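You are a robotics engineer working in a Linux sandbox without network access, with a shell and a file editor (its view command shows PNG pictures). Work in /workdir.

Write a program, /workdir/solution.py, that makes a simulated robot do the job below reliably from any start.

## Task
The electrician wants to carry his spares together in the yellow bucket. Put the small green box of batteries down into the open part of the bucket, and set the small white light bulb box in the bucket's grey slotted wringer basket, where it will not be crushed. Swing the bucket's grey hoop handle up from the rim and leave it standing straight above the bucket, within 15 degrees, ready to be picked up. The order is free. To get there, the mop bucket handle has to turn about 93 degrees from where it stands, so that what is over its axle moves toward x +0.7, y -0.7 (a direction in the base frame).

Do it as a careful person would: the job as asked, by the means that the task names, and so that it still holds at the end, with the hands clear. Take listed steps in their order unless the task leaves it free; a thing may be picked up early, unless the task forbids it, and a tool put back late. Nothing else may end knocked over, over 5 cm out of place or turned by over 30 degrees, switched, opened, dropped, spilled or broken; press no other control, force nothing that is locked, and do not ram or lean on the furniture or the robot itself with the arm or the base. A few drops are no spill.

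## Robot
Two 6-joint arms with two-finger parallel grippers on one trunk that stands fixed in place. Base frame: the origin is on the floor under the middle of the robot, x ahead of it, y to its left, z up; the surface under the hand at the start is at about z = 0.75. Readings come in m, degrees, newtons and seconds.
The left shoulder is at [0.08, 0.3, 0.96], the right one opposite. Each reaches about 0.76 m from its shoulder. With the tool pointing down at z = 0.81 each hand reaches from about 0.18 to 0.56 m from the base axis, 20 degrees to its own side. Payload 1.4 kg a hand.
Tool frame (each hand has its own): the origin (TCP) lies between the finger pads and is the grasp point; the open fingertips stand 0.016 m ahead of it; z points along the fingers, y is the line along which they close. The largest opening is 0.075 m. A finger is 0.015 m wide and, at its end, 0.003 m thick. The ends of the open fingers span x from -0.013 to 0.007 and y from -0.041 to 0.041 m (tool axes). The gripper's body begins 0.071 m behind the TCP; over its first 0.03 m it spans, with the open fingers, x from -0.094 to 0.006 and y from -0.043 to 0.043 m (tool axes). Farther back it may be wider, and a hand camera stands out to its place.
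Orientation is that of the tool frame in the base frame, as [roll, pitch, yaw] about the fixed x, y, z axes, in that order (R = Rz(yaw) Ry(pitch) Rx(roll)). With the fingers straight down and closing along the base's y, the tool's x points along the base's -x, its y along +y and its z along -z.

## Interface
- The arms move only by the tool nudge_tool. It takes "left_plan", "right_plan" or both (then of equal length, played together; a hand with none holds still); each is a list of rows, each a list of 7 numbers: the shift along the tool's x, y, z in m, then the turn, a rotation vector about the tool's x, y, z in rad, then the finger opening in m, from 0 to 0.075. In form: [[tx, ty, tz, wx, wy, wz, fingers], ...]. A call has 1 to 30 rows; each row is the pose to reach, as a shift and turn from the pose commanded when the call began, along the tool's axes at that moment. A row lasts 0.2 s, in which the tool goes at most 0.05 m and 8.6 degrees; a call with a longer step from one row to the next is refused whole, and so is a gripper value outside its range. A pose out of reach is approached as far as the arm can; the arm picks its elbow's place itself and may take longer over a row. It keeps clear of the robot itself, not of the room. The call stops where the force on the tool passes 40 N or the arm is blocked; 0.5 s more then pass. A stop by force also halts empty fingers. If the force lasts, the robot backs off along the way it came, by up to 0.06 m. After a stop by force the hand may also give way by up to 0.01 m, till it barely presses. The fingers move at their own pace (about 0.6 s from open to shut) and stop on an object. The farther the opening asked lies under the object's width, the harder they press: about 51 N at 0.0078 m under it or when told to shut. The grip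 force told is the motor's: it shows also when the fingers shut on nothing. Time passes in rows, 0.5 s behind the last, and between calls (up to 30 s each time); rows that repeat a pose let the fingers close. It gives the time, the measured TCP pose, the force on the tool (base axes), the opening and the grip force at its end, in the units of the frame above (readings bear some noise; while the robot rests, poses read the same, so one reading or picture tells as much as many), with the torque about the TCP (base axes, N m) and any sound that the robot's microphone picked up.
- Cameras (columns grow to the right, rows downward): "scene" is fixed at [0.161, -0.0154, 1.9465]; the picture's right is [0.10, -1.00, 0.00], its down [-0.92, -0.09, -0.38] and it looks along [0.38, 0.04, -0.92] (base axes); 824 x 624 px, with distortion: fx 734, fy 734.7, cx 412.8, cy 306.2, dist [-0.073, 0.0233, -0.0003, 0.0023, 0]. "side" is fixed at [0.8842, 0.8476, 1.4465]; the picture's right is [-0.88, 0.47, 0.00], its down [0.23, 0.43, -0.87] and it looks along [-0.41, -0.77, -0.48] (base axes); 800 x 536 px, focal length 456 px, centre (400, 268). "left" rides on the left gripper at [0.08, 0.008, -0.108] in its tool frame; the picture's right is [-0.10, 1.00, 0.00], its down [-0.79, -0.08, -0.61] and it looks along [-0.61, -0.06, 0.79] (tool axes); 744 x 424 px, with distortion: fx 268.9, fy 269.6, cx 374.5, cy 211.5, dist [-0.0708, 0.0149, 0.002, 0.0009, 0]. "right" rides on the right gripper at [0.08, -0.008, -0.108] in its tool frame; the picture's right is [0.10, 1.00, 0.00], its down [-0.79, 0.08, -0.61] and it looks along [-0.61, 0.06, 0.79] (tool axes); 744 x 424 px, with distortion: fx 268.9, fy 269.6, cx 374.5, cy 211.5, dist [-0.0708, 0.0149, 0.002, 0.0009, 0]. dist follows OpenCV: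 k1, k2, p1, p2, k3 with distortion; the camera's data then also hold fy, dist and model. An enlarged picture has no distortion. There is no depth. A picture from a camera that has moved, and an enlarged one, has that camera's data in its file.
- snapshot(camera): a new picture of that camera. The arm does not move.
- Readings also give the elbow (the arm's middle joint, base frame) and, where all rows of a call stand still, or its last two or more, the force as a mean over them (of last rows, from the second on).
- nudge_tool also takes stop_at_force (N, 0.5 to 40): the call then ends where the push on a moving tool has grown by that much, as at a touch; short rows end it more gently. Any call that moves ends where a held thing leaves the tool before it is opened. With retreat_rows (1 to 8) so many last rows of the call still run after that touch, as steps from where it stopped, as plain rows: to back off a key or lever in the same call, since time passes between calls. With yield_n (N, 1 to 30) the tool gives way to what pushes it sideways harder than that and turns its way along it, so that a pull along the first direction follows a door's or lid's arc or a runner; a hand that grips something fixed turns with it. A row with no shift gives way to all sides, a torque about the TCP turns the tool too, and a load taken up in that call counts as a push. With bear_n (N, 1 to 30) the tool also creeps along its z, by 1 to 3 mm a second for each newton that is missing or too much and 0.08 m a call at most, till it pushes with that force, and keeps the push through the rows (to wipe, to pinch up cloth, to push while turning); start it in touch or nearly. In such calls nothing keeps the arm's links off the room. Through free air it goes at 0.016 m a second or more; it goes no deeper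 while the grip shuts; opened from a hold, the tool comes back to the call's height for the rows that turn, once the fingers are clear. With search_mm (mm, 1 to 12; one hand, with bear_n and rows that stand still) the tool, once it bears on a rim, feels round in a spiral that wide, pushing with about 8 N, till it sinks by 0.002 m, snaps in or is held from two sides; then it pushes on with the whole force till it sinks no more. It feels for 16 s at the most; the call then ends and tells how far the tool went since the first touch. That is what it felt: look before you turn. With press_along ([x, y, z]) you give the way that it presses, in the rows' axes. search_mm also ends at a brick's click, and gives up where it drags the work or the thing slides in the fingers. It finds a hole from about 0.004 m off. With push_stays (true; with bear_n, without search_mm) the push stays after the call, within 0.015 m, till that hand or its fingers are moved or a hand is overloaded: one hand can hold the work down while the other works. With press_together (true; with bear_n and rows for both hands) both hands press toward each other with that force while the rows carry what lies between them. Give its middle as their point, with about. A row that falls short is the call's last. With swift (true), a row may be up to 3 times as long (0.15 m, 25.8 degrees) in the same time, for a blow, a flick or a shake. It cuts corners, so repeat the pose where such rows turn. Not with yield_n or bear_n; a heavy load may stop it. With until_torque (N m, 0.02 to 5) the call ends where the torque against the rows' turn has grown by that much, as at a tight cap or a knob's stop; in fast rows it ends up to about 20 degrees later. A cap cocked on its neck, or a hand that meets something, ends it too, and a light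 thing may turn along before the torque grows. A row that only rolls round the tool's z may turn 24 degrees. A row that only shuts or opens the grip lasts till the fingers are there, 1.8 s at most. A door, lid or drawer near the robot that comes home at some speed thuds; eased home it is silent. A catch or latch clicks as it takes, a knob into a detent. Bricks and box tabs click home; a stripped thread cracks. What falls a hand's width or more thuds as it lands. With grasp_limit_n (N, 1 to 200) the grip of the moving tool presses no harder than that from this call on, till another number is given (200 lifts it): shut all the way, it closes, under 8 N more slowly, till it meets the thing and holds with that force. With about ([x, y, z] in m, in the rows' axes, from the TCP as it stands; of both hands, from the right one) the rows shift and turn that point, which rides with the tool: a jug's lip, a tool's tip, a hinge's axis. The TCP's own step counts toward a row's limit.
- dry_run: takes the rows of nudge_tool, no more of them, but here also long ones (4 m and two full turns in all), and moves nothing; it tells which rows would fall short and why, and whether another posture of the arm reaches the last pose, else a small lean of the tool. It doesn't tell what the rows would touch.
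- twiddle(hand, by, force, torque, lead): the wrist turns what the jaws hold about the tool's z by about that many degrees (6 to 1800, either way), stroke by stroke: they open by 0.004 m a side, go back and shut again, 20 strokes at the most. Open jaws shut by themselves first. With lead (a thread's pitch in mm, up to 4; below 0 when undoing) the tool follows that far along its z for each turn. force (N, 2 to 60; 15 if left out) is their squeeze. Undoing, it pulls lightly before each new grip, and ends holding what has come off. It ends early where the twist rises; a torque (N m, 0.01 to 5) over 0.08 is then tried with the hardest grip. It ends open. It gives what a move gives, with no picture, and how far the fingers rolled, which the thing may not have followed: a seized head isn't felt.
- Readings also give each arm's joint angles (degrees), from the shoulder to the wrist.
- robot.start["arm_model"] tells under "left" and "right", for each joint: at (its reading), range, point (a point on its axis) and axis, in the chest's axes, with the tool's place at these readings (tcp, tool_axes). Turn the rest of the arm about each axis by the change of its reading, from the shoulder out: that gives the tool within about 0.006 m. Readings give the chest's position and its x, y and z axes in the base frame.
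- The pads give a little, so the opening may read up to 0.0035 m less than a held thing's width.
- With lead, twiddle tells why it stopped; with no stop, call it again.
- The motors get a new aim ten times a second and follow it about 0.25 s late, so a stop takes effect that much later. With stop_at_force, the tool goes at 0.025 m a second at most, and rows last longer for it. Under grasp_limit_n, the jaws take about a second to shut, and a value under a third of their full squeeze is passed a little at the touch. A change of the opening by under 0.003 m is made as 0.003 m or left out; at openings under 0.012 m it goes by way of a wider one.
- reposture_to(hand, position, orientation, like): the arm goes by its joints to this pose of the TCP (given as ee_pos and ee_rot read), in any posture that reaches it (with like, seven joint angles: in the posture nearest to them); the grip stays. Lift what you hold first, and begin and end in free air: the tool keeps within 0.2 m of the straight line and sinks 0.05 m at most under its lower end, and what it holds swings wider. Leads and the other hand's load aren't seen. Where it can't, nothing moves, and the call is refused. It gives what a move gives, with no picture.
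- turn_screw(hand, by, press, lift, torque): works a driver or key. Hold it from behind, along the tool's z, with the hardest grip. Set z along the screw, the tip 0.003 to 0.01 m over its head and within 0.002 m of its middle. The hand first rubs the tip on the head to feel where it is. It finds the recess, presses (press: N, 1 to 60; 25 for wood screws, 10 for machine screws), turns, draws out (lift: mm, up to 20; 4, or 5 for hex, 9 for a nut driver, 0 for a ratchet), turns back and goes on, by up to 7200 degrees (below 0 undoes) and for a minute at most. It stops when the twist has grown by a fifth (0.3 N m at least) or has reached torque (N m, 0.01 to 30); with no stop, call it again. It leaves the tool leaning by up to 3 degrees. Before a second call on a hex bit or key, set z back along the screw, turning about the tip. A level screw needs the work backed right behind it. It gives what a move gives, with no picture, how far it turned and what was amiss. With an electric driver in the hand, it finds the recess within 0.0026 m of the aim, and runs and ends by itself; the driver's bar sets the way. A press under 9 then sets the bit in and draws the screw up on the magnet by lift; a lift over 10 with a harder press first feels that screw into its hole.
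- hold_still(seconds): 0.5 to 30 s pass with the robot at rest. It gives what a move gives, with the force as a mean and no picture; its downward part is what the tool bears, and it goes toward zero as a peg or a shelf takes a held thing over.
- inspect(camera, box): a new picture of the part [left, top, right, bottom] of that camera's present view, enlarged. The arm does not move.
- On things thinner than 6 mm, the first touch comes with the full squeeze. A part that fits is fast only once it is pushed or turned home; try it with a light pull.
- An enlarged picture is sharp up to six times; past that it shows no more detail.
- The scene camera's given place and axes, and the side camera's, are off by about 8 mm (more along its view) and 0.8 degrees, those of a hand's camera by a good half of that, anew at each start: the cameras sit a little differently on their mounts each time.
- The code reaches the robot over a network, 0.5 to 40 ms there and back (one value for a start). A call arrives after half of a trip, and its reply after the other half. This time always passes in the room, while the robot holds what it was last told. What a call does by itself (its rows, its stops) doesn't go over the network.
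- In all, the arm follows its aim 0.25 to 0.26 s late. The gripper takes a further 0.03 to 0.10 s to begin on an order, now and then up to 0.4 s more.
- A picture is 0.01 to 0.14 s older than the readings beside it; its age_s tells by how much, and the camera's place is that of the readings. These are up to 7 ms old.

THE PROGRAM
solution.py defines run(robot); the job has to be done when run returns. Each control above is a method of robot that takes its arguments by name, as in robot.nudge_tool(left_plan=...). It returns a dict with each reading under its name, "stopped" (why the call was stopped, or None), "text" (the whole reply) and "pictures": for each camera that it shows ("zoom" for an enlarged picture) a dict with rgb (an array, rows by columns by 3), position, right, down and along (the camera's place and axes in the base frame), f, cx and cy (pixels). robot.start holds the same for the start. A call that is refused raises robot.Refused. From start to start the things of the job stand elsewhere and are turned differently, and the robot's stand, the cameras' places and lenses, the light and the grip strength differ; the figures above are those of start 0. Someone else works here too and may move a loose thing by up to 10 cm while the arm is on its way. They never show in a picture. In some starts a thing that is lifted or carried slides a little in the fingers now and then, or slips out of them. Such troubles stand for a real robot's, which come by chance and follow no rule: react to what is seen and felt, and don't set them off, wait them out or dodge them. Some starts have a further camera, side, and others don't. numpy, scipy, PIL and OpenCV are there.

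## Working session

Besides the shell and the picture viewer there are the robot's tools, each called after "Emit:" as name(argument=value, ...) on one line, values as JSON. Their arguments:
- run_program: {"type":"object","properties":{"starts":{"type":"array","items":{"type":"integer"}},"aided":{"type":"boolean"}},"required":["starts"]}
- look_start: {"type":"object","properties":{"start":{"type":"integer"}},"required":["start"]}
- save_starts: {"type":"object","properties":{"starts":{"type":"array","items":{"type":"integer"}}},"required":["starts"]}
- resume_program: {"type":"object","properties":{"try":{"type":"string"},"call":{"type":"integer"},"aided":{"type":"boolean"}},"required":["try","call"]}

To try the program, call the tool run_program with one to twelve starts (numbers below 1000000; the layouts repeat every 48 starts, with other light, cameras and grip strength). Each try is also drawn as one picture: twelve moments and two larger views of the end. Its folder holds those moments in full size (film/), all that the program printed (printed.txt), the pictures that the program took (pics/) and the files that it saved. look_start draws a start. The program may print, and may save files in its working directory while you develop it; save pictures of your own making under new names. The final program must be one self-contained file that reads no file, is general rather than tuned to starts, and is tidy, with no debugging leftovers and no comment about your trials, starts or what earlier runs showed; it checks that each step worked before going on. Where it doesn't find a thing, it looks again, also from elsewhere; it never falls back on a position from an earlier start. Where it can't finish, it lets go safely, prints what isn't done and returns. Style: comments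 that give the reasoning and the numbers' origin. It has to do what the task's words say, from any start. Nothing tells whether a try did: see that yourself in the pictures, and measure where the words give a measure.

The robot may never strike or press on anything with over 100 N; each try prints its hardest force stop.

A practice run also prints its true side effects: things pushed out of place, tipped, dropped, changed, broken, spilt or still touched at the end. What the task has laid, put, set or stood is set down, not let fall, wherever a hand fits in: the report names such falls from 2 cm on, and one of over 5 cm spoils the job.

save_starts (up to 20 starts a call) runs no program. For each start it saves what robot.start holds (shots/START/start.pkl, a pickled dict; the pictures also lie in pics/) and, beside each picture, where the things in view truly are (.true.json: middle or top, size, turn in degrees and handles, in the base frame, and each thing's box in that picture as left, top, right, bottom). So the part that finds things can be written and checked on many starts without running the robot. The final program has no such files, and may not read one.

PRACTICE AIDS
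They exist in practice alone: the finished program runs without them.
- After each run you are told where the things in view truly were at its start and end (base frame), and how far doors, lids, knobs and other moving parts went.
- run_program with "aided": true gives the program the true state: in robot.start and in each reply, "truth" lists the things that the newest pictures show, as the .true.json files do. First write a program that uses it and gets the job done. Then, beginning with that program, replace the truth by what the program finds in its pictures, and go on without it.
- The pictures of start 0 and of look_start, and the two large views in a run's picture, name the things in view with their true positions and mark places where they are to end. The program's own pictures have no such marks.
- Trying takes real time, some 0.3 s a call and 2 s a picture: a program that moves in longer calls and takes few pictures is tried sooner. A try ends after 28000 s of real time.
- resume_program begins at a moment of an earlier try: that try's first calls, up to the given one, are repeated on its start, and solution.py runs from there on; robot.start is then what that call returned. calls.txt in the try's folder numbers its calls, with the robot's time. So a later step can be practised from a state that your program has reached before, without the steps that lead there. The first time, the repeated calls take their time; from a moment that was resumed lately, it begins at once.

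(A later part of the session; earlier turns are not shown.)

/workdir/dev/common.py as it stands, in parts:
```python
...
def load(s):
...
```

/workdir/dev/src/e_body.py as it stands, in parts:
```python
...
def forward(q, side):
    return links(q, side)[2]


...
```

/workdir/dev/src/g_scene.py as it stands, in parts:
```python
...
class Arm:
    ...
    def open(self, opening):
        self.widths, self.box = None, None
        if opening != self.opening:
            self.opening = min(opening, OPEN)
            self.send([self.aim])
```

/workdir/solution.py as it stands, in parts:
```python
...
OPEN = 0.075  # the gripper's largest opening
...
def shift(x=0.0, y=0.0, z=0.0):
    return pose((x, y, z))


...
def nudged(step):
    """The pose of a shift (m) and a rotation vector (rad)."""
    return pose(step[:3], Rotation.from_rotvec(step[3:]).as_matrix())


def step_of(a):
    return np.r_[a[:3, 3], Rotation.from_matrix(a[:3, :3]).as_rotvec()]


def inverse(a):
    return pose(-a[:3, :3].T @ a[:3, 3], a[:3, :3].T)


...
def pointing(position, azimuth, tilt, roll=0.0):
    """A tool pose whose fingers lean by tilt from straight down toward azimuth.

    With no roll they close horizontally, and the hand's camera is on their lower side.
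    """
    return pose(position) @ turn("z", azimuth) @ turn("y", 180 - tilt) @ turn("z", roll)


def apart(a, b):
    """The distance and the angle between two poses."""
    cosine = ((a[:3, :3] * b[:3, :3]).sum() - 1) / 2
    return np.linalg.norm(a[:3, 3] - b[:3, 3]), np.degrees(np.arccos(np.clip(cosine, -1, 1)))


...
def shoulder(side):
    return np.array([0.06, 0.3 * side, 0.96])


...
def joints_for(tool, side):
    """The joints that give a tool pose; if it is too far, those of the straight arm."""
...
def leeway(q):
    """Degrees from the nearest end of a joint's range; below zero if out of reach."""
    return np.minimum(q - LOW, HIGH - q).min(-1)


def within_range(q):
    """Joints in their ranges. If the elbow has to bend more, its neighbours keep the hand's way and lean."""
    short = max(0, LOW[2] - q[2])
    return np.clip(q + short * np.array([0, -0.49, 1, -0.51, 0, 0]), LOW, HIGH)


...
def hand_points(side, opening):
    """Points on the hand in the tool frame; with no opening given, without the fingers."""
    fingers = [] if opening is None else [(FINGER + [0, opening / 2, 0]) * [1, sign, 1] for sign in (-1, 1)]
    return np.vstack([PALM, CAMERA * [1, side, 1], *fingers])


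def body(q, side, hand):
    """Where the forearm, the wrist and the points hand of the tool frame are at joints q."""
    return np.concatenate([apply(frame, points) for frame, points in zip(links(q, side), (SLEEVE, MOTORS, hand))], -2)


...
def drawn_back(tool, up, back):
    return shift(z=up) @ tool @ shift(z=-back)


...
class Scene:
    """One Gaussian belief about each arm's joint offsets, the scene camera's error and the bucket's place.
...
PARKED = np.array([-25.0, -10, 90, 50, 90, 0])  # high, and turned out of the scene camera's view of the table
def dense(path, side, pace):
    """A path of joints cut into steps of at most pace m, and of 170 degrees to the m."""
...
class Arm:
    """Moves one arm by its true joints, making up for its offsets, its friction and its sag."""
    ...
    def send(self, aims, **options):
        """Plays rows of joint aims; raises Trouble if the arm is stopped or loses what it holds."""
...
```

```bash
cd /workdir/dev; cat src/c_models.py src/d_boxes.py
```

```text
# ---------------------------------------------------------------- the bucket
# Its frame has x toward the open part and y toward the side where the hoop lies; its heights are
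# the base frame's. Its measures come from fitting this model to pictures taken from all round.

LIP = np.array([0.1853, 0.1358, 1.0122])  # half length, half width and height of the lip's middle
HOOP = np.array([0.1959, 0.1437, 0.996])  # half length and radius of the hoop's middle line, height of its axle
HOOP_SECTION = (0.008, 0.0035)  # half its width and half its thickness
HOOP_AT_REST = 93.0  # degrees from upright toward +y, as the task gives it
BASKET = -0.065  # x of the basket's axis
BASKET_FLOOR, BUCKET_FLOOR = 0.907, 0.754


def hoop_frame(angle):
    """The hoop's frame in the bucket's: x along the axle, y to the hoop's top."""
    return shift(z=HOOP[2]) @ turn("x", 90 - angle)


def section(a, b, z, w, h, c=0.0015):
    """A ring's profile round (a, b, z): a rectangle of half sizes w and h whose corners are cut by c."""
    corners = ((w, c - h), (w, h - c), (w - c, h), (c - w, h), (-w, h - c), (-w, c - h), (c - w, -h), (w - c, -h))
    return [(a + i, b + i, z + j) for i, j in corners + corners[:1]]


def hoop_faces():
    return swept(section(*HOOP[:2], 0, *HOOP_SECTION), arc=180, n=40)


def bucket_shape(hoop):
    foot, top = (0.1573, 0.1153, TABLE), (0.1746, 0.1333, 1.01)
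    wall = swept(np.vstack([np.linspace((0, 0, TABLE), foot, 4)[:-1], np.linspace(foot, top, 12), LIP]))
    lip = swept(section(*LIP, 0.0033, 0.0058), n=72)
    cone = np.linspace((0.0632, 0.0632, BASKET_FLOOR), (0.1046, 0.1046, 1.035), 7)
    basket = swept(np.vstack([(0, 0, BASKET_FLOOR), cone]), BASKET, n=40)
    rim = swept(section(0.1079, 0.1079, 1.0393, 0.004, 0.0028), BASKET)
    clips = [cuboid((x0, y0, 1.0173), (x1, y1, 1.0383), 3) for x0, y0, x1, y1 in (
        (-0.0892, 0.108, -0.0408, 0.1317), (-0.0892, -0.1317, -0.0408, -0.108), (-0.1932, -0.0242, -0.174, 0.0242))]
    return Shape([(wall, YELLOW), (lip, YELLOW), (basket, GREY), (rim, GREY),
                  (np.concatenate(sum(clips, [])), GREY), (apply(hoop_frame(hoop), hoop_faces()), BAND)])


def grey(colour):
    r, _, b = np.moveaxis(np.log(colour + 6), -1, 0)
    return ramp(r - b, 0.35, 0.2) * ramp(b, 3.6, 4.0)


def hoop_angle(picture, view):
    """The angle at which the hoop of a bucket at pose view before the camera shows as a grey band between edges."""
    band = Shape([(hoop_faces(), BAND)])
    t = np.radians(np.arange(15, 166, 3))
    middle = np.stack([HOOP[0] * np.cos(t), HOOP[1] * np.sin(t), 0 * t], 1)

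    def merit(angle):
        at = view @ hoop_frame(angle)
        points, normal, _ = band.outline(picture, at)
        far = picture.plain.distance(picture.project(apply(at, points)), normal)
        tint = grey(sample(picture.colour, picture.project(apply(at, middle)))).mean()
        return (1 / (1 + (far / 2) ** 2)).sum() / (len(far) + 20) * (0.5 + tint)

    return max(np.arange(-HOOP_AT_REST, HOOP_AT_REST + 1, 1.5), key=merit)


def bucket_guess(picture, camera):
    """A rough place of the bucket in a picture from above: where its lip and basket explain the colours."""
    t = np.radians(np.arange(0, 360, 10))
    ring = lambda a, b, z, centre=0.0: np.stack([centre + a * np.cos(t), b * np.sin(t), z + 0 * t], 1)
    open_part = np.array([(u, v, 1.01) for u in (0.08, 0.11, 0.14) for v in (-0.06, -0.03, 0, 0.03, 0.06)])
    wanted = [(open_part, 1.0), (ring(0.183, 0.133, 1.015)[np.cos(t) > 0], 1.0),
              (ring(0.1, 0.1, 1.04, BASKET), -1.0), (ring(0.06, 0.06, 1.04, BASKET), -0.5), (ring(0.2, 0.15, 1.0), -0.3)]
    points = np.vstack([p for p, _ in wanted])
    weights = np.concatenate([np.full(len(p), w / len(p)) for p, w in wanted])
    yellow = cv2.GaussianBlur(ramp(yellowness(picture.colour), 0.15, 0.22), (0, 0), 2)
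    basket = cv2.GaussianBlur(grey(picture.colour), (0, 0), 2)
    grid = np.mgrid[0.2:0.9:0.015, -0.5:0.5:0.015].reshape(2, -1).T
    found = []
    for yaw in range(0, 360, 10):
        world = apply(turn("z", yaw), points) + np.insert(grid, 2, 0, 1)[:, None]
        uv = picture.project(apply(inverse(camera), world))
        merit = sample(yellow, uv) @ weights + sample(basket, uv) @ (-weights * (weights < -0.01))
        found.append((merit.max(), np.r_[grid[merit.argmax()], yaw]))
    return max(found, key=lambda item: item[0])[1]


def beyond_oval(x, y, a, b):
    """About how far (x, y) lies outside the oval of half axes a and b."""
    size = np.hypot(x / a, y / b) + 1e-9
    return (size - 1) * size / (np.hypot(x / a ** 2, y / b ** 2) + 1e-9)


def beyond_corner(a, b):
    """The signed distance from a corner, given the distances a and b beyond its two faces."""
    return np.hypot(a.clip(0), b.clip(0)) + np.minimum(np.maximum(a, b), 0)


def bucket_gap(points, hoop, inside=False):
    """How far points in the bucket's frame are from its wall, basket and hoop.

    With inside, all but the open part and the air above counts as solid.
    """
    x, y, z = np.moveaxis(points, -1, 0)
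    rise = z.clip(TABLE, 1.018) - TABLE
    wall = beyond_oval(x, y, 0.1543 + 0.0664 * rise, 0.1123 + 0.0692 * rise)  # from its inner face
    cone = np.hypot(x - BASKET, y) - np.interp(z, (BASKET_FLOOR, 1.025, 1.04), (0.065, 0.103, 0.112))
    if inside:
        return np.minimum(beyond_corner(-wall, z - 1.018), beyond_corner(cone, np.maximum(z - 1.042, 0.903 - z)))
    thick = np.interp(z, (0.99, 1.005), (0.004, 0.014))
    _, out, across = np.moveaxis(apply(inverse(hoop_frame(hoop)), points), -1, 0)
    band = np.maximum(np.abs(beyond_oval(x, out, *HOOP[:2])) - HOOP_SECTION[0], -out)
    return np.minimum.reduce([beyond_corner(np.maximum(-wall, wall - thick), z - 1.018),
                              beyond_corner(np.maximum(cone, -cone - 0.007), np.maximum(z - 1.042, 0.903 - z)),
                              beyond_corner(band, np.abs(across) - HOOP_SECTION[1])])


# ---------------------------------------------------------------- the two boxes

def green(colour):
    r, g, b = np.moveaxis(np.log(colour + 6), -1, 0)
    return ramp(g - r, -0.02, 0.1) * ramp(g - b, 0.15, 0.3)


def blue(colour):
    r, _, b = np.moveaxis(np.log(colour + 6), -1, 0)
    return ramp(b - r, 0.0, 0.25)


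def pale(colour):
    """White card, also in the warm shade: brighter than the floor and less brown than the table."""
    r, _, b = np.moveaxis(np.log(colour + 6), -1, 0)
    return ramp(b, 3.3, 3.9) * ramp(r - b, 0.6, 0.25) * ramp(r - b, -0.2, 0.0)


class Box:
    """A carton: a cuboid round its own middle, with a main colour and perhaps a blue band under its top.

    It is best taken with the tool leaning by tilt, and is held with force N.
    """

    def __init__(self, name, size, colour, band, tilt, force):
        self.name, self.size, self.colour, self.band = name, np.array(size), colour, band
        self.tilt, self.force = tilt, force
        self.normals = np.vstack([np.eye(3), -np.eye(3)])
        sides = [(i, j) for i in range(6) for j in range(i) if (i - j) % 3]
        steps = np.linspace(-0.82, 0.82, 8)[:, None]
        # Points along the twelve edges, with the two sides that meet there.
        self.sides = np.repeat(sides, 8, 0)
        along = np.cross(self.normals[self.sides[:, 0]], self.normals[self.sides[:, 1]])
        self.along, self.points = along, (self.normals[self.sides].sum(1) + along * np.tile(steps, (12, 1))) * self.size / 2
        # Nine spots on each side, and three on the band of each upright side.
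        grid = np.array([(a, b) for a in (-0.6, 0, 0.6) for b in (-0.6, 0, 0.6)])
        self.spots = np.vstack([np.insert(grid, k % 3, self.normals[k].sum(), 1) for k in range(6)]) * self.size / 2
        self.spot_side = np.arange(6).repeat(9)
        self.on_band = (self.spot_side % 3 != 2) & (self.spots[:, 2] > 0.01) & band
        self.spots[self.on_band, 2] = self.size[2] / 2 - 0.005

    def seen(self, picture, views):
        """For many poses: how squarely each side is seen, and the edge points' pixels, normals and weights."""
        turned, middle = views[:, :3, :3].transpose(0, 2, 1), views[:, None, :3, 3]
        facing = -(self.normals @ turned * unit(self.normals * self.size / 2 @ turned + middle)).sum(2)
        uv, ahead = (picture.project((self.points + d * self.along) @ turned + middle) for d in (0, 0.004))
        normal = unit(ahead - uv)[..., ::-1] * [1, -1]
        length = np.linalg.norm(ahead - uv, axis=2) * np.abs(self.along @ self.size)
        pair = facing[:, self.sides]
        # An edge between two visible sides shows only by shading, so it counts less than the outline.
        weight = length * (pair.max(2) > 0) * np.where(pair.min(2) > 0, 0.4, 1.0)
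        return facing, uv, normal, weight

    def outline(self, picture, view):
        _, uv, normal, weight = (a[0] for a in self.seen(picture, view[None]))
        keep = (weight > 0.15 * weight.max()) & picture.shows(uv)
        return self.points[keep], normal[keep], np.zeros(keep.sum(), bool)

    def likeness(self, picture, views, blur):
        """From 0 to 1, how well the picture shows the box at each of the poses."""
        facing, uv, normal, weight = self.seen(picture, views)
        shown = picture.shows(uv)
        weight = weight / weight.sum(1, keepdims=True).clip(1e-9)
        near = lambda at: 1 / (1 + (picture.plain.distance(at, normal) / blur) ** 2)
        # Print and slots have edges everywhere: an edge counts less when there are more just outside it.
        outward = normal * np.sign((normal * (uv - uv.mean(1, keepdims=True))).sum(2, keepdims=True))
        outside = uv + (2.5 * blur + 2) * outward
        edges = (weight * np.where(shown, near(uv) * (1 - 0.5 * near(outside)), 0.35)).sum(1)
        spots = picture.project(self.spots @ views[:, :3, :3].transpose(0, 2, 1) + views[:, None, :3, 3])
        colours, area = sample(picture.colour, spots), facing[:, self.spot_side].clip(0) * picture.shows(spots)
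        inside = (self.colour(colours) * area * ~self.on_band).sum(1) / ((area * ~self.on_band).sum(1) + 0.5)
        around = (weight * self.colour(sample(picture.colour, outside))).sum(1)
        band = (blue(colours) * area * self.on_band).sum(1) / ((area * self.on_band).sum(1) + 0.5)
        return edges * (0.3 + 0.7 * ramp(inside, 0, 0.6)) * (1 - 0.4 * around) * (1 + 0.3 * band)

    def candidates(self, picture, camera, near, radius, floor=TABLE):
        """The likeliest poses of the box on a floor within radius of the point near, as (likeness, pose)."""
        # It may have fallen over, but that is less likely than that it stands.
        rests = [(1.0, np.eye(4)), (0.85, turn("x", 90))] + [(0.85, turn("y", -90))] * (not self.band)
        found = [(odds * likeness, at) for odds, rest in rests for likeness, at in self.resting(
            picture, camera, near, radius, shift(z=floor + np.abs(rest[2, :3]) @ self.size / 2) @ rest)]
        return sorted(found, key=lambda item: -item[0])

    def resting(self, picture, camera, near, radius, rest):
        """The likeliest poses that come from the pose rest by sliding and turning: from a grid, then refined."""
        base, rng = inverse(camera), np.random.default_rng(0)

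        def poses(places):
            out = turn("z", places[:, 2])
            out[:, :2, 3] = places[:, :2]
            return out @ rest

        grid = near[:2] + np.mgrid[-radius:radius:0.008, -radius:radius:0.008].reshape(2, -1).T
        middles = apply(base, np.insert(grid, 2, rest[2, 3], 1))
        uv = picture.project(middles)
        tint = cv2.blur(self.colour(picture.colour), (7, 7))
        keep = picture.shows(uv) & (middles[:, 2] > 0.05) & (np.linalg.norm(grid - near[:2], axis=1) < radius)
        keep &= sample(tint, uv) > 0.15
        if not keep.any():
            return []
        pixel = np.median(np.linalg.norm(middles[keep], axis=1)) / picture.focal[0]
        period = 180 if not self.band else 90 if rest[2, 2] > 0.5 else 360
        places = np.array([(x, y, yaw) for x, y in grid[keep] for yaw in range(0, period, 15)])
        merit = np.concatenate([self.likeness(picture, base @ poses(part), max(2, 0.004 / pixel))
                                for part in np.array_split(places, len(places) // 2000 + 1)])
        found = []
        for _ in range(8):
            if merit.max() <= 0:
                break
            best = places[merit.argmax()]
            alike = np.abs(wrap(places[:, 2] - best[2], period)) < 40
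            merit[alike & (np.linalg.norm(places[:, :2] - best[:2], axis=1) < 0.02)] = 0
            for scatter in (1.0, 0.5, 0.2):
                trials = np.vstack([best, best + scatter * rng.normal(size=(150, 3)) * [0.004, 0.004, 6]])
                likeness = self.likeness(picture, base @ poses(trials), max(1.2, 0.002 / pixel))
                best = trials[likeness.argmax()]
            found.append((likeness.max(), standing(best) @ rest))
        return found

    def close_up(self, picture, camera, believed):
        """The box's pose in a hand's picture, at or near the believed one, or None.

        Its height is left free, since the camera's is a little off.
        """
        spread = np.diag([0.006, 0.006, 0.004, 0.01, 0.01, 0.08]) ** 2
        others = self.candidates(picture, camera, believed[:3, 3], 0.12)[:3]  # someone may move it by 0.1 m
        fits = []
        for at in [believed] + [at for _, at in others]:
            place, rest = pose(at[:3, 3]), pose(rotation=at[:3, :3])
            _, step, _ = fit(self, picture, lambda x: inverse(camera) @ place @ nudged(x) @ rest, np.zeros(6), spread)
            at = place @ nudged(step) @ rest
            fits.append((self.likeness(picture, (inverse(camera) @ at)[None], 2.0)[0], at))
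        return cheapest((-likeness, at) for likeness, at in fits if likeness > LIKE)

    def in_hand(self, picture, mount, believed):
        """The held box's pose in the tool frame: between the pads it may have slid, and turned about their axis."""
        spread = np.diag([0.006, 0.001, 0.006, 0.02, 0.25, 0.02]) ** 2
        _, step, _ = fit(self, picture, lambda x: inverse(mount) @ nudged(x) @ believed, np.zeros(6), spread, 3)
        poses = np.array([believed, nudged(step) @ believed])
        before, after = self.likeness(picture, inverse(mount) @ poses, 2.0)
        return poses[int(after > max(before, LIKE))]

    def surface(self, at, margin=0.0):
        return apply(at, block(-self.size / 2 - margin, self.size / 2 + margin, 0.03))


LIKE = 0.42  # the boxes reach a likeness of 0.45 to 0.8, other things stay under 0.4
# The battery box weighs about 3.5 N. Taken flat, it is reached far out and hangs steeply under the hand in the bucket.
BATTERY = Box("battery box", (0.08, 0.04, 0.06), green, band=False, tilt=60, force=20)
# The bulb box is light and must not be crushed. At this tilt the arm can stand it upright in the basket.
BULB = Box("bulb box", (0.05, 0.05, 0.1), pale, band=True, tilt=36, force=10)
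```

```bash
cd /workdir/dev; cat src/b_vision.py; cat tail.py
```

```text
# ---------------------------------------------------------------- pictures

def sample(image, uv):
    """The image's values at the points uv, interpolated."""
    flat = np.asarray(uv, np.float32).reshape(-1, 2)
    # cv2.remap takes maps of limited size only, so fold the list into rows.
    folded = np.resize(flat, (len(flat) // 1000 + 1, 1000, 2))
    out = cv2.remap(image, folded, None, cv2.INTER_LINEAR, borderMode=cv2.BORDER_REPLICATE)
    return out.reshape(-1, *image.shape[2:])[:len(flat)].reshape(*np.shape(uv)[:-1], *image.shape[2:])


def yellowness(colour):
    """About 0.3 on the bucket and under 0.15 on wood; a ratio, so that shade does not change it."""
    r, g, b = np.moveaxis(colour, -1, 0)
    return (np.minimum(r, g) - b - 0.5 * np.abs(g - 0.8 * r)) / (r + g + 10)


class Edges:
    """Edge points of a picture with their normals, searchable by place and direction."""
    BINS = 16

    def __init__(self, uv, normal, size):
        self.uv, self.normal, self.size, self.fields = uv, normal, size, None

    def distance(self, uv, normal):
        """Pixels from each of uv to the nearest edge that faces about the same way."""
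        height, width = self.size
        if self.fields is None:
            self.fields = np.empty((self.BINS, height, width), np.float32)
            for k in range(self.BINS):
                angle = 2 * np.pi * k / self.BINS
                col, row = self.uv[self.normal @ [np.cos(angle), np.sin(angle)] > 0.94].round().astype(int).T
                free = np.ones(self.size, np.uint8)
                free[row, col] = 0
                self.fields[k] = np.minimum(cv2.distanceTransform(free, cv2.DIST_L2, 3), 99)
        k = np.round(np.arctan2(normal[..., 1], normal[..., 0]) / (2 * np.pi) * self.BINS).astype(int) % self.BINS
        col, row = np.moveaxis(uv.round().astype(int), -1, 0)
        return self.fields[k, row.clip(0, height - 1), col.clip(0, width - 1)]

    def offset(self, uv, normal, reach):
        """Pixels along each normal to the nearest like edge; 99 where there is none within reach."""
        if not len(self.uv) or not len(uv):
            return np.full(len(uv), 99.0)
        weight = 2.2 * reach  # so that a normal which is 26 degrees off is out of reach
        tree = cKDTree(np.hstack([self.uv, weight * self.normal]), balanced_tree=False)
        far, k = tree.query(np.hstack([uv, weight * normal]))
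        return np.where(far < reach, ((self.uv[k] - uv) * normal).sum(1), 99.0)


def told_pose(data):
    axes = np.array([data["right"], data["down"], data["along"]], float).T
    return pose(data["position"], Rotation.from_matrix(axes).as_matrix())


class Picture:
    """One camera picture: its lens and its edges. camera(unknowns) is the pose that it was taken from."""

    def __init__(self, data, camera=None, fixed=False):
        self.camera, self.fixed = camera, fixed
        self.colour = cv2.GaussianBlur(np.asarray(data["rgb"], np.float32), (0, 0), 1.0)
        self.size = self.colour.shape[:2]
        self.focal = np.array([data["f"], data.get("fy") or data["f"]])
        self.centre = np.array([data["cx"], data["cy"]])
        self.dist = np.zeros(5) if data.get("dist") is None else np.array(data["dist"], float)
        self.hidden = np.zeros(self.size, np.uint8)
        uv, normal = self.find_edges()
        self.plain = Edges(np.vstack([uv, uv]), np.vstack([normal, -normal]), self.size)
        # Yellow edges have their normals pointing out of the yellow.
        back, front = (yellowness(sample(self.colour, uv + d * normal)) for d in (-3, 3))
        keep = (np.maximum(back, front) > 0.17) & (np.minimum(back, front) < 0.21) & (np.abs(back - front) > 0.06)
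        self.yellow = Edges(uv[keep], (normal * np.sign(back - front)[:, None])[keep], self.size)

    def find_edges(self):
        """Ridges of the colour gradient, placed between pixels by a parabola."""
        gx, gy = (cv2.Sobel(self.colour, cv2.CV_32F, k, 1 - k, scale=1 / 8) for k in (1, 0))
        xx, yy, xy = (gx * gx).sum(2), (gy * gy).sum(2), (gx * gy).sum(2)
        strength = np.sqrt((xx + yy + np.hypot(xx - yy, 2 * xy)) / 2)
        # Most of a picture is flat, so the median gradient is its grain.
        row, col = np.nonzero(strength[3:-3, 3:-3] > max(1.5, 2 * np.median(strength)))
        row, col = row + 3, col + 3
        angle = 0.5 * np.arctan2(2 * xy[row, col], xx[row, col] - yy[row, col])
        uv, normal = np.stack([col, row], 1).astype(float), np.stack([np.cos(angle), np.sin(angle)], 1)
        low, mid, high = sample(strength, uv - normal), strength[row, col], sample(strength, uv + normal)
        k = (mid > low) & (mid >= high)
        return uv[k] + normal[k] * (0.5 * (low - high)[k] / (low + high - 2 * mid)[k])[:, None], normal[k]

    def distort(self, xy):
        k1, k2, p1, p2, k3 = self.dist
        x, y = xy[..., 0], xy[..., 1]
        r = x * x + y * y
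        gain = 1 + r * (k1 + r * (k2 + r * k3))
        return np.stack([x * gain + 2 * p1 * x * y + p2 * (r + 2 * x * x),
                         y * gain + 2 * p2 * x * y + p1 * (r + 2 * y * y)], -1)

    def project(self, points):
        """Pixels of points in the camera's frame."""
        xy = points[..., :2] / np.maximum(points[..., 2:], 0.005)
        return self.distort(xy.clip(-3, 3)) * self.focal + self.centre

    def rays(self, uv):
        """Directions in the camera's frame of the pixels uv."""
        xy = seen = (np.asarray(uv) - self.centre) / self.focal
        for _ in range(10):
            xy = xy + seen - self.distort(xy)
        return np.concatenate([xy, np.ones_like(xy[..., :1])], -1)

    def hide(self, points):
        """Marks what lies within these points of the camera's frame as covered."""
        cv2.fillConvexPoly(self.hidden, cv2.convexHull(self.project(points).astype(np.int32)), 1)

    def shows(self, uv):
        height, width = self.size
        col, row = np.moveaxis(uv.round().astype(int), -1, 0)
        inside = (col > 4) & (col < width - 5) & (row > 4) & (row < height - 5)
        return inside & (self.hidden[row.clip(0, height - 1), col.clip(0, width - 1)] == 0)


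# ---------------------------------------------------------------- shapes

YELLOW, GREY, BAND = 1, 2, 3  # labels of faces: an outline runs where the label changes


def grid_faces(grid):
    return np.stack([grid[:-1, :-1], grid[:-1, 1:], grid[1:, 1:], grid[1:, :-1]], 2).reshape(-1, 4, 3)


def patch(corners, n=6):
    """A four-cornered patch as n by n faces."""
    a, b, c, d = np.asarray(corners, float)
    s, t = np.meshgrid(*[np.linspace(0, 1, n + 1)] * 2)
    s, t = s[..., None], t[..., None]
    return grid_faces((1 - t) * (a + s * (b - a)) + t * (d + s * (c - d)))


def cuboid(low, high, n=6):
    """The six sides of a box, each as n by n faces."""
    corners = np.array([[x, y, z] for x in (low[0], high[0]) for y in (low[1], high[1]) for z in (low[2], high[2])])
    sides = ((0, 1, 3, 2), (4, 5, 7, 6), (0, 1, 5, 4), (2, 3, 7, 6), (0, 2, 6, 4), (1, 3, 7, 5))
    return [patch(corners[list(side)], n) for side in sides]


def swept(profile, centre=0.0, arc=360, n=48):
    """A profile of (half length, half width, height) swept round an oval."""
    a, b, z = np.asarray(profile, float).T[..., None]
    t = np.radians(np.linspace(0, arc, n + 1))
    return grid_faces(np.stack([centre + a * np.cos(t), b * np.sin(t), z + 0 * t], -1))


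class Shape:
    """A rigid thing as small labelled faces, of which it tells the outline that a camera sees."""

    def __init__(self, parts):
        self.faces = np.concatenate([faces for faces, _ in parts])
        self.labels = np.concatenate([np.full(len(faces), label) for faces, label in parts])
        start, end = self.faces.reshape(-1, 3), np.roll(self.faces, -1, 1).reshape(-1, 3)
        keys = np.column_stack([((start + end) / 2 + 1e-7).round(5), self.labels.repeat(4)])
        _, self.first, self.shared = np.unique(keys, axis=0, return_index=True, return_inverse=True)
        self.start, self.end = start[self.first], end[self.first]

    def draw(self, picture, view):
        """Which face each pixel shows (-1 for none), painted from far to near, and how far each face is."""
        points = apply(view, self.faces)
        corners = (16 * picture.project(points)).round().astype(np.int32)
        far = np.linalg.norm(points.mean(1), axis=1)
        image = np.full(picture.size, -1, np.int32)
        order = np.argsort(-far)
        for k in order[points[order, :, 2].min(1) > 0.005]:
            cv2.fillConvexPoly(image, corners[k], int(k), cv2.LINE_8, 4)
        return image, far

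    def outline(self, picture, view):
        """Points of the visible outline, their normals in the picture, and which of them bound yellow."""
        image, far = self.draw(picture, view)
        corners = picture.project(apply(view, self.faces))
        along = np.roll(corners, -1, 1) - corners
        outward = unit(along[..., ::-1] * [1, -1])
        outward *= np.sign((outward * (corners + along / 2 - corners.mean(1, keepdims=True))).sum(2, keepdims=True))
        # The faces at an edge lie on both sides of it within a surface, and on one side at an outline.
        normal = np.zeros((len(self.first), 2))
        np.add.at(normal, self.shared.ravel(), outward.reshape(-1, 2))
        length = np.linalg.norm(along, axis=2).ravel()[self.first].clip(0, 150)
        length *= (np.linalg.norm(normal, axis=1) > 0.5) & (apply(view, self.start)[:, 2] > 0.02)
        # One point every 4 pixels along those edges.
        at = np.interp(np.arange(2, length.sum() - 1, 4), np.r_[0, length.cumsum()], np.arange(len(length) + 1))
        edge = at.astype(int)
        points = self.start[edge] + (self.end - self.start)[edge] * (at % 1)[:, None]
        uv = picture.project(apply(view, points))
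        keep = picture.shows(uv)
        points, uv, face, normal = points[keep], uv[keep], self.first[edge[keep]] // 4, unit(normal[edge[keep]])
        inner, outer = (image[tuple((uv + d * normal).round().astype(int).T[::-1])] for d in (-1.5, 2.5))
        own, beyond = self.labels[face], np.where(outer < 0, 0, self.labels[outer])
        keep = ((inner >= 0) & (self.labels[inner] == own) & (far[inner] > far[face] - 0.06) & (beyond != own)
                & ((outer < 0) | (far[outer] > far[face] - 0.005)))
        normal[beyond == YELLOW] *= -1
        return points[keep], normal[keep], ((own == YELLOW) | (beyond == YELLOW))[keep]


def search(shape, picture, view, spread, rng):
    """The step of a shape's pose, of covariance spread, that lays its outline best on the edges.

    Random poses are drawn, and drawn again round the best of them, with an ever sharper measure.
    """
    points, normal, yellow = shape.outline(picture, view)
    if len(points) < 10:
        return np.zeros(6)
    k = rng.permutation(len(points))[:130]
    points, normal, yellow = points[k], normal[k], yellow[k]
    # Colour makes a yellow edge far less likely to be mistaken than a plain one.
    weights = np.where(yellow, 3.0, 1.0) / np.where(yellow, 3.0, 1.0).sum()
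    values, vectors = np.linalg.eigh(spread)
    root = vectors * np.sqrt(values.clip(0))
    draws = rng.normal(size=(3000, 6))
    for blur, scatter in ((7, 0.4), (5, 0.25), (3.5, 0.14), (2.5, 0.07), (2, 0)):
        steps = draws @ root.T
        moved = points @ Rotation.from_rotvec(steps[:, 3:]).as_matrix().transpose(0, 2, 1) + steps[:, None, :3]
        uv = picture.project(apply(view, moved))
        far = np.empty(uv.shape[:2])
        for edges, k in ((picture.yellow, yellow), (picture.plain, ~yellow)):
            if k.any():
                far[:, k] = edges.distance(uv[:, k], normal[k])
        merit = 1 / (1 + (far / blur) ** 2) @ weights - 0.003 * (draws ** 2).sum(1)
        best = draws[np.argsort(-merit)[:40]]
        draws = np.vstack([best, best.repeat(25, 0) + scatter * rng.normal(size=(1000, 6))])
    return root @ best[0]


def derivative(view_of, x):
    """How a shape's pose steps, in its own frame, with each of the unknowns x."""
    back = inverse(view_of(x))
    return np.stack([step_of(back @ view_of(x + 1e-5 * e)) for e in np.eye(len(x))], 1) / 1e-5


def offsets(picture, uv, normal, yellow, reach):
    out = np.empty(len(uv))
    for edges, k in ((picture.yellow, yellow), (picture.plain, ~yellow)):
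        out[k] = edges.offset(uv[k], normal[k], reach)
    return out


def fit(shape, picture, view_of, mean, cov, tries=2):
    """Fits unknowns x, on which the shape's pose view_of(x) before the camera depends, to the edges.

    mean and cov are what is known of x beforehand. Returns the share of the outline that
    then lies within 1.5 pixels of an edge, and the new mean and cov.
    """
    rng = np.random.default_rng(0)
    start = derivative(view_of, mean)
    spread = start @ cov @ start.T
    prior = np.linalg.inv(cov)
    best = 0.0, mean, cov
    for _ in range(tries):
        step = search(shape, picture, view_of(mean), spread, rng)
        x = mean + cov @ start.T @ np.linalg.solve(spread + 1e-10 * np.eye(6), step)
        for k, reach in enumerate((8, 8, 6, 4, 4, 3, 3, 3)):
            view = view_of(x)
            if k % 2 == 0:
                points, normal, yellow = shape.outline(picture, view)
                slope = derivative(view_of, x)
            if len(points) < 20:
                break
            uv = picture.project(apply(view, points))
            off = offsets(picture, uv, normal, yellow, reach)
            jac = np.stack([((picture.project(apply(view @ nudged(1e-5 * e), points)) - uv) * normal).sum(1)
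                            for e in np.eye(6)], 1) @ slope / 1e-5
            # Neighbouring points err together: count the outline as 60 measures of reach / 4 pixels.
            weight = 60 / max(len(off), 60) / (reach / 4) ** 2 / (1 + (2.5 * off / reach) ** 2) ** 2 * (off < 99)
            information = jac.T @ (jac * weight[:, None]) + prior
            x = x + np.linalg.solve(information, jac.T @ (weight * off) - prior @ (x - mean))
        else:
            share = np.mean(np.abs(off) < 1.5)
            if share > best[0]:
                best = share, x, np.linalg.inv(information)
    return best



# ================================================================ practice only: logging
import faulthandler, sys, time, pickle, functools
faulthandler.dump_traceback_later(LIMIT, exit=True, file=sys.__stderr__)
np.set_printoptions(suppress=True, linewidth=250, precision=4)
_L = dict(t=0.0, n=0, depth=0, truth={}, log=[], job=None, share=0, t0=time.time())
def _p(*a): print('%6.1f #%-3d' % (_L['t'], _L['n']) + ' ' * _L['depth'], *a, flush=True)
def _truth(r):
    for x in r.get('truth') or []:
        if not ('top' in x and x['name'] == 'mop bucket'): _L['truth'][x['name']] = x
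class _Proxy:
    def __init__(s, robot): s.r, s.start, s.Refused = robot, robot.start, robot.Refused; _truth(robot.start)
    def __getattr__(s, name):
        def call(**k):
            r = getattr(s.r, name)(**k); _L['n'] += 1; _L['t'] = r.get('t', _L['t']); _L['truth'] = _L['truth'] if name == 'nudge_tool' else {}; _truth(r); _L['last'] = r
            j = _L['job']
            _L['log'].append(dict(n=_L['n'], name=name, args=k, reply={a: b for a, b in r.items() if a != 'pictures'}, pics={a: {c: d for c, d in b.items() if c != 'rgb'} for a, b in (r.get('pictures') or {}).items()},
                             mean=j and j.scene.mean.copy(), cov=j and j.scene.cov.copy(), hoop=j and j.scene.hoop, arms=j and {a.name: dict(read=a.read, aim=a.aim, lead=a.lead, width=a.width, mount=a.mount, load=a.load, box=a.box and a.box.name) for a in j.arms}))
            extra = [l for l in r.get('text', '').split('\n') if l and not l.startswith(('t:', 'left_', 'right_', 'chest', 'truth', 'left joints', 'right joints'))] if name == 'nudge_tool' else []
            if extra: _p('   !!', ' | '.join(extra)[:300])
            return r
        return call
def _at(at): return None if at is None else '%s yaw %.1f up %s' % (at[:3, 3], heading(at[:3, 0]), at[2, :3].round(2))
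def _tb(box):
    t = _L['truth'].get(box.name); return t and (t['centre'], t['yaw'], t['tilt'])
def _wrap(cls, name, before=None, after=None):
    f = getattr(cls, name)
    @functools.wraps(f)
    def g(*a, **k):
        if before: _p(name, before(*a, **k)); _L['depth'] += 1
        try: r = f(*a, **k)
        finally:
            if before: _L['depth'] -= 1
        if after: _p(name, after(r, *a, **k))
        return r
    setattr(cls, name, g)
def _err(arm, T):
    r = _L['last']; return '%s err %s %.1fdeg sag %s q %s F %s w %.4f' % (arm.name[0], ((arm.tool - T)[:3, 3] * 1e3).round(1), apart(arm.tool, T)[1], ((forward(arm.aim, arm.side) - forward(arm.read, arm.side))[:3, 3] * 1e3).round(), arm.joints.round(), r.get(arm.name + '_wrist_force'), arm.width)
_fit = fit
def fit(*a, **k):
    r = _fit(*a, **k); _L['share'] = r[0]; return r
_descent, _hoop_angle = descent, hoop_angle
def descent(*a):
    r = _descent(*a); _p('descent clearance %.4f' % r[1], 'end', _at(inverse(a[1]) @ forward(r[0][-1], a[0]))); return r
def hoop_angle(*a):
    r = _hoop_angle(*a); _p('HOOP seen', r, 'true', (_L['truth'].get('mop bucket handle') or {}).get('now')); return r
for _n in 'calibrate find_bucket pick put_back line_up_battery lower stow_bulb stow_battery swing_back raise_hoop'.split(): _wrap(Job, _n, lambda *a, **k: '')
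_wrap(Job, 'swing', lambda s, goal, good: '%s -> %s' % (s.scene['bucket'], goal))
_wrap(Job, 'drag', lambda s, pinch, goal: _at(pinch))
_wrap(Job, 'handle', lambda s, b, a, at: b.name, lambda r, s, b, a, at: '%s load %s' % (r, _at(a.load) if r else ''))
_wrap(Job, 'see_box', None, lambda r, s, b, a, at: '%s true %s' % (_at(r), _tb(b)))
_wrap(Job, 'enlarged', None, lambda r, s, b, p, at: '%s: %s' % (at[:3, 3], [(round(float(l), 2), x[:3, 3].round(3).tolist()) for l, x in r[:1]]))
_wrap(Box, 'in_hand', None, lambda r, s, p, m, b: 'step %s like %.2f true %s' % (step_of(r @ inverse(b)), s.likeness(p, (inverse(m) @ r)[None], 2.0)[0], _tb(s)))
def _tk():
    t = _L['truth'].get('mop bucket'); return t and (t['centre'][:2], wrap(t['yaw'] + 180), t['tilt'], (_L['truth'].get('mop bucket handle') or {}).get('now'))
_wrap(Scene, 'measure_bucket', None, lambda r, s, p: '%s %.2f %s true %s L %s R %s' % (r, _L['share'], s['bucket'], _tk(), s['left'].round(1), s['right'].round(1)))
_wrap(Arm, 'follow', None, lambda r, s, path, *a, **k: _err(s, forward(path[-1], s.side)))
_wrap(Arm, 'relax', None, lambda r, s, *a: _err(s, forward(s.aim + s.scene[s.name], s.side)))
_wrap(Arm, 'grip', None, lambda r, s, *a: '%s %s w %.4f' % (a, r, s.width))
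_wrap(Arm, 'open', None, lambda r, s, w: '%.3f' % w)
_init, _run = Job.__init__, run
def _i(s, robot): _init(s, robot); _L['job'] = s
Job.__init__ = _i
def run(robot):
    try: _run(_Proxy(robot))
    finally:
        pickle.dump(_L['log'], open('log.pkl', 'wb')); print('real time %.0f s, cpu %.0f s' % (time.time() - _L['t0'], time.process_time())); faulthandler.cancel_dump_traceback_later()
```

```bash
cd /workdir/dev; cat lib.py; cat dry.py; ls ../runs | tail -20; cat > t38.py <<'E'
from lib import *
import pickle
L=pickle.load(open('../runs/012_start41/log.pkl','rb'))
rows=[]
for i,e in enumerate(L[:-1]):
    if e['name']!='nudge_tool': continue
    n='left' if 'left_plan' in e['args'] else 'right'; side=1 if n=='left' else -1
    a=L[i+1]['arms'][n]; r=e['reply']
    q=a['read']; T=forward(q,side)
    J=np.array([np.r_[(forward(q+1e-3*k,side)-T)[:3,3], Rotation.from_matrix(forward(q+1e-3*k,side)[:3,:3]@T[:3,:3].T).as_rotvec()] for k in np.eye(6)])/np.radians(1e-3)
    tau=J@np.r_[r[n+'_wrist_force'],r[n+'_moment']]
    rows.append(np.r_[a['aim']-q,tau,side])
R=np.array(rows)
for s in (1,-1):
  X=R[R[:,-1]==s]
  for j in range(6):
    p=np.polyfit(X[:,j],X[:,6+j],1); print(s,j,len(X),'Nm/deg',p.round(3),'res',np.std(np.polyval(p,X[:,j])-X[:,6+j]).round(3),'sd',X[:,6+j].std().round(2))
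E
OMP_NUM_THREADS=1 python t38.py
```

```text
import glob,pickle,time
import numpy as np
exec(''.join(open(f).read() for f in sorted(glob.glob('/workdir/dev/src/*.py'))))
from common import load,tile,save,gam
np.set_printoptions(suppress=True,linewidth=220,precision=4)
def tool(r,h): return pose(r[h+'_ee_pos'],Rotation.from_euler('xyz',r[h+'_ee_rot'],degrees=True).as_matrix())
def shot(run,tag):
    a,r=pickle.load(open(f'/workdir/runs/{run}/shot_{tag}.pkl','rb')); k,c=list(r['pictures'].items())[0]; return a,k,c,r
def overlay(pic,shape,view,box=None,scale=2,im=None):
    P,n,y=shape.outline(pic,view); uv=pic.project(apply(view,P)); off=offsets(pic,uv,n,y,4)
    if box is None: box=[0,0,pic.size[1],pic.size[0]]
    box=[max(0,int(b)) for b in box]
    if im is None: im=cv2.resize(gam(pic.colour.clip(0,255),.65)[box[1]:box[3],box[0]:box[2]],None,fx=scale,fy=scale,interpolation=cv2.INTER_CUBIC)
    for q,o in zip((uv-box[:2]+.5)*scale-.5,off):
        cv2.circle(im,(int(round(q[0])),int(round(q[1]))),2 if scale>=2 else 1,(0,255,0) if abs(o)<1.5 else (255,0,255) if o>50 else (255,0,0) if o>0 else (0,0,255),-1)
    return im
# offline check of the job's logic against an ideal robot with ideal perception
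import sys,faulthandler,lib
from lib import *
class Refused(Exception): pass
class R:
    Refused=Refused
    def __init__(s,k,move=None):
        s.start,tr=load(k); s.st={a:b for a,b in s.start.items() if a not in('pictures','arm_model')}; s.st.update(stopped=None,text=''); s.rows=s.calls=s.pics=0
        s.B=np.r_[tr['mop bucket']['centre'][:2],45.]; s.B0=s.B.copy(); s.hoop=93; s.cmd={h:tool(s.st,h) for h in('left','right')}
        s.box={b:pose(tr[b.name]['centre'])@turn('z',tr[b.name]['yaw']) for b in (BATTERY,BULB)}; s.held={'left':None,'right':None}; s.notes={}; s.tag=''
        F=standing(s.B); s.obst={n:(apply(F,(u,v,0))[:2],r,z) for n,u,v,r,z in (('flask',-.204,-.107,.042,.978),('cup',.55,.13,.036,.845),('bottle',.55,-.1,.035,.96),('mug',-.303,-.364,.06,.842))}
        rng=np.random.default_rng(k); s.f=Arm.FRICTION*rng.uniform(.9,1.3,6); s.q={h:joints_for(s.cmd[h],sg) for h,sg in(('left',1),('right',-1))}
    def note(s,k,v):
        k=s.tag+':'+k; s.notes[k]=min(s.notes.get(k,9),v)
    def nudge_tool(s,grasp_limit_n=None,**kw):
        s.calls+=1
        for h,sg in(('left',1),('right',-1)):
            if h+'_plan' not in kw: continue
            rows=kw[h+'_plan']; assert 1<=len(rows)<=30; T0=last=s.cmd[h]
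            for r in rows:
                T=T0@nudged(np.array(r[:6])); d,a=apart(T,last); last=T; s.rows+=1; assert d<.0501 and a<8.61,(d,a); assert 0<=r[6]<=.075
                q=joints_for(T,sg); assert apart(forward(q,sg),T)[0]<1e-4
                C=T; H=s.held[h]; q=q+np.array([0,.3,.3,.2,0,0])*(3.5 if H and H[0] is BATTERY and s.box[BATTERY][2,3]>.782 else 1); q=s.q[h]=np.clip(s.q[h],q-s.f,q+s.f); T=forward(q,sg)
                if leeway(q)<2: s.note('leeway',leeway(q)/1e3)
                w=r[6]; H=s.held[h]
                if w>0: s.held[h]=H=None
                elif H is None and grasp_limit_n:
                    for b,at in s.box.items():
                        if apart(at,T)[0]<.05: H=(b,squared_up(at,T),b.size[1])
                    loc=apply(inverse(standing(s.B)),T[:3,3])
                    if H is None: H=('lip',inverse(T)@standing(s.B),.014) if grasp_limit_n>100 else ('hoop',None,.008)
                    s.held[h]=H
                if H:
                    w=H[2]
                    if H[0]=='lip': F=T@H[1]@shift(z=1.01); s.B=np.r_[F[:2,3],heading(F[:3,0])]
                    elif H[0]=='hoop':
                        loc=apply(inverse(standing(s.B))@T,(0,0,.008)); s.hoop=np.degrees(np.arctan2(loc[1],loc[2]-.996))
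                    else: s.box[H[0]]=T@H[1]
                pts=[hand_points(sg,None if s.tag in('swing','raise_hoop') else w)]+([H[0].surface(H[1])] if H and H[0] in s.box else [])
                P=body(q,sg,np.vstack(pts)); g=bucket_gap(apply(inverse(standing(s.B)),P),s.hoop).min()
                if g<.01: s.note('bucket',g)
                for n,(c,rad,z) in s.obst.items():
                    g=beyond_corner(np.linalg.norm(P[:,:2]-c,axis=1)-rad,P[:,2]-z).min()
                    if g<.02: s.note(n,g)
                g=body(q,sg,hand_points(sg,w))[:,2].min()-.75
                if g<.004: s.note('table',g)
                for b,at in s.box.items():
                    if not(H and H[0] is b) and s.tag not in('handle','lower','put_back'):
                        g=(np.abs(apply(inverse(at),P))-b.size/2).max(1).min()
                        if g<.012: s.note(b.name,g)
            s.cmd[h]=C; s.st=dict(s.st); s.st[h+'_ee_pos']=list(T[:3,3]); s.st[h+'_ee_rot']=list(Rotation.from_matrix(T[:3,:3]).as_euler('xyz',degrees=True)); s.st[h+'_grip_width']=w
        return s.st
class P:
    fixed=True
    def camera(s,x): return np.eye(4)
    def hide(s,p): pass
def cnt(*a): r.pics+=1; return P()
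lib.calibrated_mount=lambda p,s:told_mount(s); lib.Picture=lambda *a,**k:P(); Arm.look=cnt; Job.overview=cnt
lib.bucket_guess=lambda p,c:r.B.copy(); lib.hoop_angle=lambda p,v:r.hoop
def mb(s,p): s.mean[18:]=r.B; return True
Scene.measure_bucket=mb; Scene.hide_bucket=lambda s,p:p
Box.candidates=lambda s,*a:[(.8,r.box[s])]; Box.close_up=lambda s,*a:r.box[s]; Job.enlarged=lambda s,b,p,at:[(.8,at)]
_open=Arm.open
def op(s,w):
    _open(s,w)
    if w==0:
        at=r.box[BATTERY]; radial=heading(at[:3,3]-shoulder(1)); ask=wrap(heading(at[:3,0])-radial+10,180)-10; sense=-np.sign(ask); F=standing((*at[:2,3],radial+ask)); Pv=shift(.009,.02*sense)
        r.box[BATTERY]=F@Pv@turn('z',sense*np.clip(abs(ask),15,40))@inverse(Pv)@shift(z=.78); r.log.append('push')
Arm.open=op
_d=lib.descent
def de(*a):
    p,c=_d(*a); r.log.append('clr %.0f'%(c*1e3)); return p,c
lib.descent=de
def tagged(n):
    f=getattr(Job,n)
    def g(*a,**k):
        old,r.tag=r.tag,n
        if n in('put_back','swing'): r.log.append(n)
        try: return f(*a,**k)
        finally: r.tag=old
    setattr(Job,n,g)
for n in 'calibrate find_bucket find_box handle put_back lower swing raise_hoop park'.split(): tagged(n)
def one(k,prep=None):
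    global r
    faulthandler.dump_traceback_later(100,exit=True); r=R(k); r.log=[]
    if prep: prep(r)
    lib.print=lambda *a:r.log.append(' '.join(a)[:90] if not a[0].startswith('Done') else 'OK'); run(r)
    print(k,r.log,'rows',r.rows,'calls',r.calls,'pics',r.pics,{k:round(v*1e3) for k,v in r.notes.items()},flush=True); faulthandler.cancel_dump_traceback_later()
if __name__=='__main__':
    for k in eval(sys.argv[1]): one(k)
004_start0
005_start0
006_start41
007_start41
008_start44
009_start41
010_start0
011_start18
011_start22
012_start0
012_start18
012_start22
012_start41
1 0 104 Nm/deg [-0.893  0.134] res 0.62 sd 0.66
1 1 104 Nm/deg [-0.471  0.247] res 1.043 sd 1.09
1 2 104 Nm/deg [-1.203 -0.017] res 1.499 sd 1.65
1 3 104 Nm/deg [-0.17   0.202] res 1.251 sd 1.26
1 4 104 Nm/deg [-0.126 -0.013] res 0.193 sd 0.22
1 5 104 Nm/deg [-0.183 -0.021] res 0.2 sd 0.27
-1 0 88 Nm/deg [-0.177  0.087] res 0.17 sd 0.17
-1 1 88 Nm/deg [ 0.339 -0.108] res 0.243 sd 0.26
-1 2 88 Nm/deg [-1.184 -0.473] res 0.615 sd 0.69
-1 3 88 Nm/deg [ 0.436 -0.132] res 0.472 sd 0.48
-1 4 88 Nm/deg [-0.071 -0.11 ] res 0.164 sd 0.16
-1 5 88 Nm/deg [0.146 0.053] res 0.078 sd 0.08
```

```bash
cd /workdir/dev; cat > exp1.py <<'E'

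import faulthandler, sys, time, pickle
faulthandler.dump_traceback_later(900, exit=True, file=sys.__stderr__)
def timed(path, side, pace, ease):
    fine = dense(path, side, 0.01)
    tools = forward(fine, side)
    along = np.r_[0, np.cumsum([max(np.divide(apart(a, b), (1, 170))) for a, b in zip(tools, tools[1:])])]
    count = int(along[-1] / pace) + 1 + ease
    k = np.arange(count) + 0.5
    speed = np.minimum(1, np.minimum(k, count - k) / max(ease, 1e-3))
    at = speed.cumsum() / speed.sum() * along[-1]
    return np.stack([np.interp(at, along, j) for j in fine.T], 1)
def run(robot):
    sc = Scene(); log = []; t0 = time.time()
    L, R = [Arm(robot, n, sc) for n in ('left', 'right')]
    F = np.array([0.2, 0.7, 0.45, 0.35, 0.4, 0.35])
    def go(arm, T, pace, ease, fs, tag, straight=True):
        start = arm.tool; far, angle = apart(start, T); n = int(max(far, angle / 170) / 0.02) + 1; st = step_of(inverse(start) @ T)
        path = [joints_for(start @ nudged(st * (k + 1) / n), arm.side) for k in range(n)] if straight else [joints_for(T, arm.side)]
        rows = timed([arm.joints, *path], arm.side, pace, ease); aims = []; before = arm.joints; q0 = arm.read; a0 = arm.aim
        for q in rows:
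            arm.lead = np.clip(arm.lead + 8 * (q - before), -F * fs, F * fs); before = q; aims.append(within_range(q + arm.lead))
        keep = robot.nudge_tool; out = {}
        class P:
            def nudge_tool(s, **k): out['r'] = keep(**k); return out['r']
        arm.robot = P(); arm.send(aims)
        r = out['r']; log.append(dict(tag=tag, pace=pace, ease=ease, fs=fs, goal=path[-1], q0=q0, a0=a0, aims=np.array(aims), aim=arm.aim, read=arm.read, lead=arm.lead, err=(arm.tool - T)[:3, 3], F=r[arm.name + '_wrist_force'], M=r[arm.name + '_moment'], t=r['t'], side=arm.side))
    rng = np.random.default_rng(1)
    try:
        bases = [pointing((0.62, 0.36, 0.96), 5, 60), pointing((0.40, 0.33, 0.96), 5, 36), pointing((0.55, 0.15, 1.15), -40, 80, -90)]
        for b, base in enumerate(bases):
            go(L, shift(z=0.05) @ base, 0.04, 4, 1, 'travel', False)
            for ease, fs in ((0, 1), (3, 1), (5, 1), (3, .7), (5, .7)):
                for T, pace, tag in ((drawn_back(base, .015, .07), .02, 'back'), (base, .012, 'in'), (shift(z=.004) @ base, .02, 'trim'), (shift(y=.004) @ base, .02, 'trim'), (shift(z=-.04) @ base, .012, 'down'), (shift(-.1, .1, .1) @ base, .04, 'away'), (drawn_back(base, .015, .07), .04, 'come'), (drawn_back(base, .013, .05), .012, 'creep')):
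                    go(L, T, pace, ease, fs, '%d %s' % (b, tag))
        go(L, forward(PARKED, 1), 0.04, 4, 1, 'travel', False)
    except Exception as e: print('EXC', repr(e))
    print('control done', time.time() - t0)
    dr = []
    try:
        cmd = forward(R.aim, -1)
        for k in range(420):
            while True:
                d, az = rng.uniform(0.1, 0.3), rng.uniform(-30, 60)
                p = shoulder(-1) + [d * np.cos(np.radians(az)), d * np.sin(np.radians(az)), rng.uniform(-0.15, 0.08)]
                T = pointing(p, az + rng.uniform(-40, 40), rng.uniform(0, 55)); q = joints_for(T, -1)
                if leeway(q) > 2 and np.linalg.norm(body(q, -1, hand_points(-1, OPEN)) - shoulder(-1), axis=1).min() < 0.16: break
            try: r = robot.dry_run(right_plan=[[*map(float, step_of(inverse(cmd) @ T)), 0.075]]); dr.append((T, r['text']))
            except robot.Refused as e: dr.append((T, 'REFUSED ' + str(e)))
            if k < 6: print(dr[-1][1])
            if time.time() - t0 > 400: break
    except Exception as e: print('EXC', repr(e))
    pickle.dump((log, dr), open('exp1.pkl', 'wb')); print('real', time.time() - t0); faulthandler.cancel_dump_traceback_later()
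E
cat src/*.py exp1.py > ../solution.py
```

```text
(no output)
```

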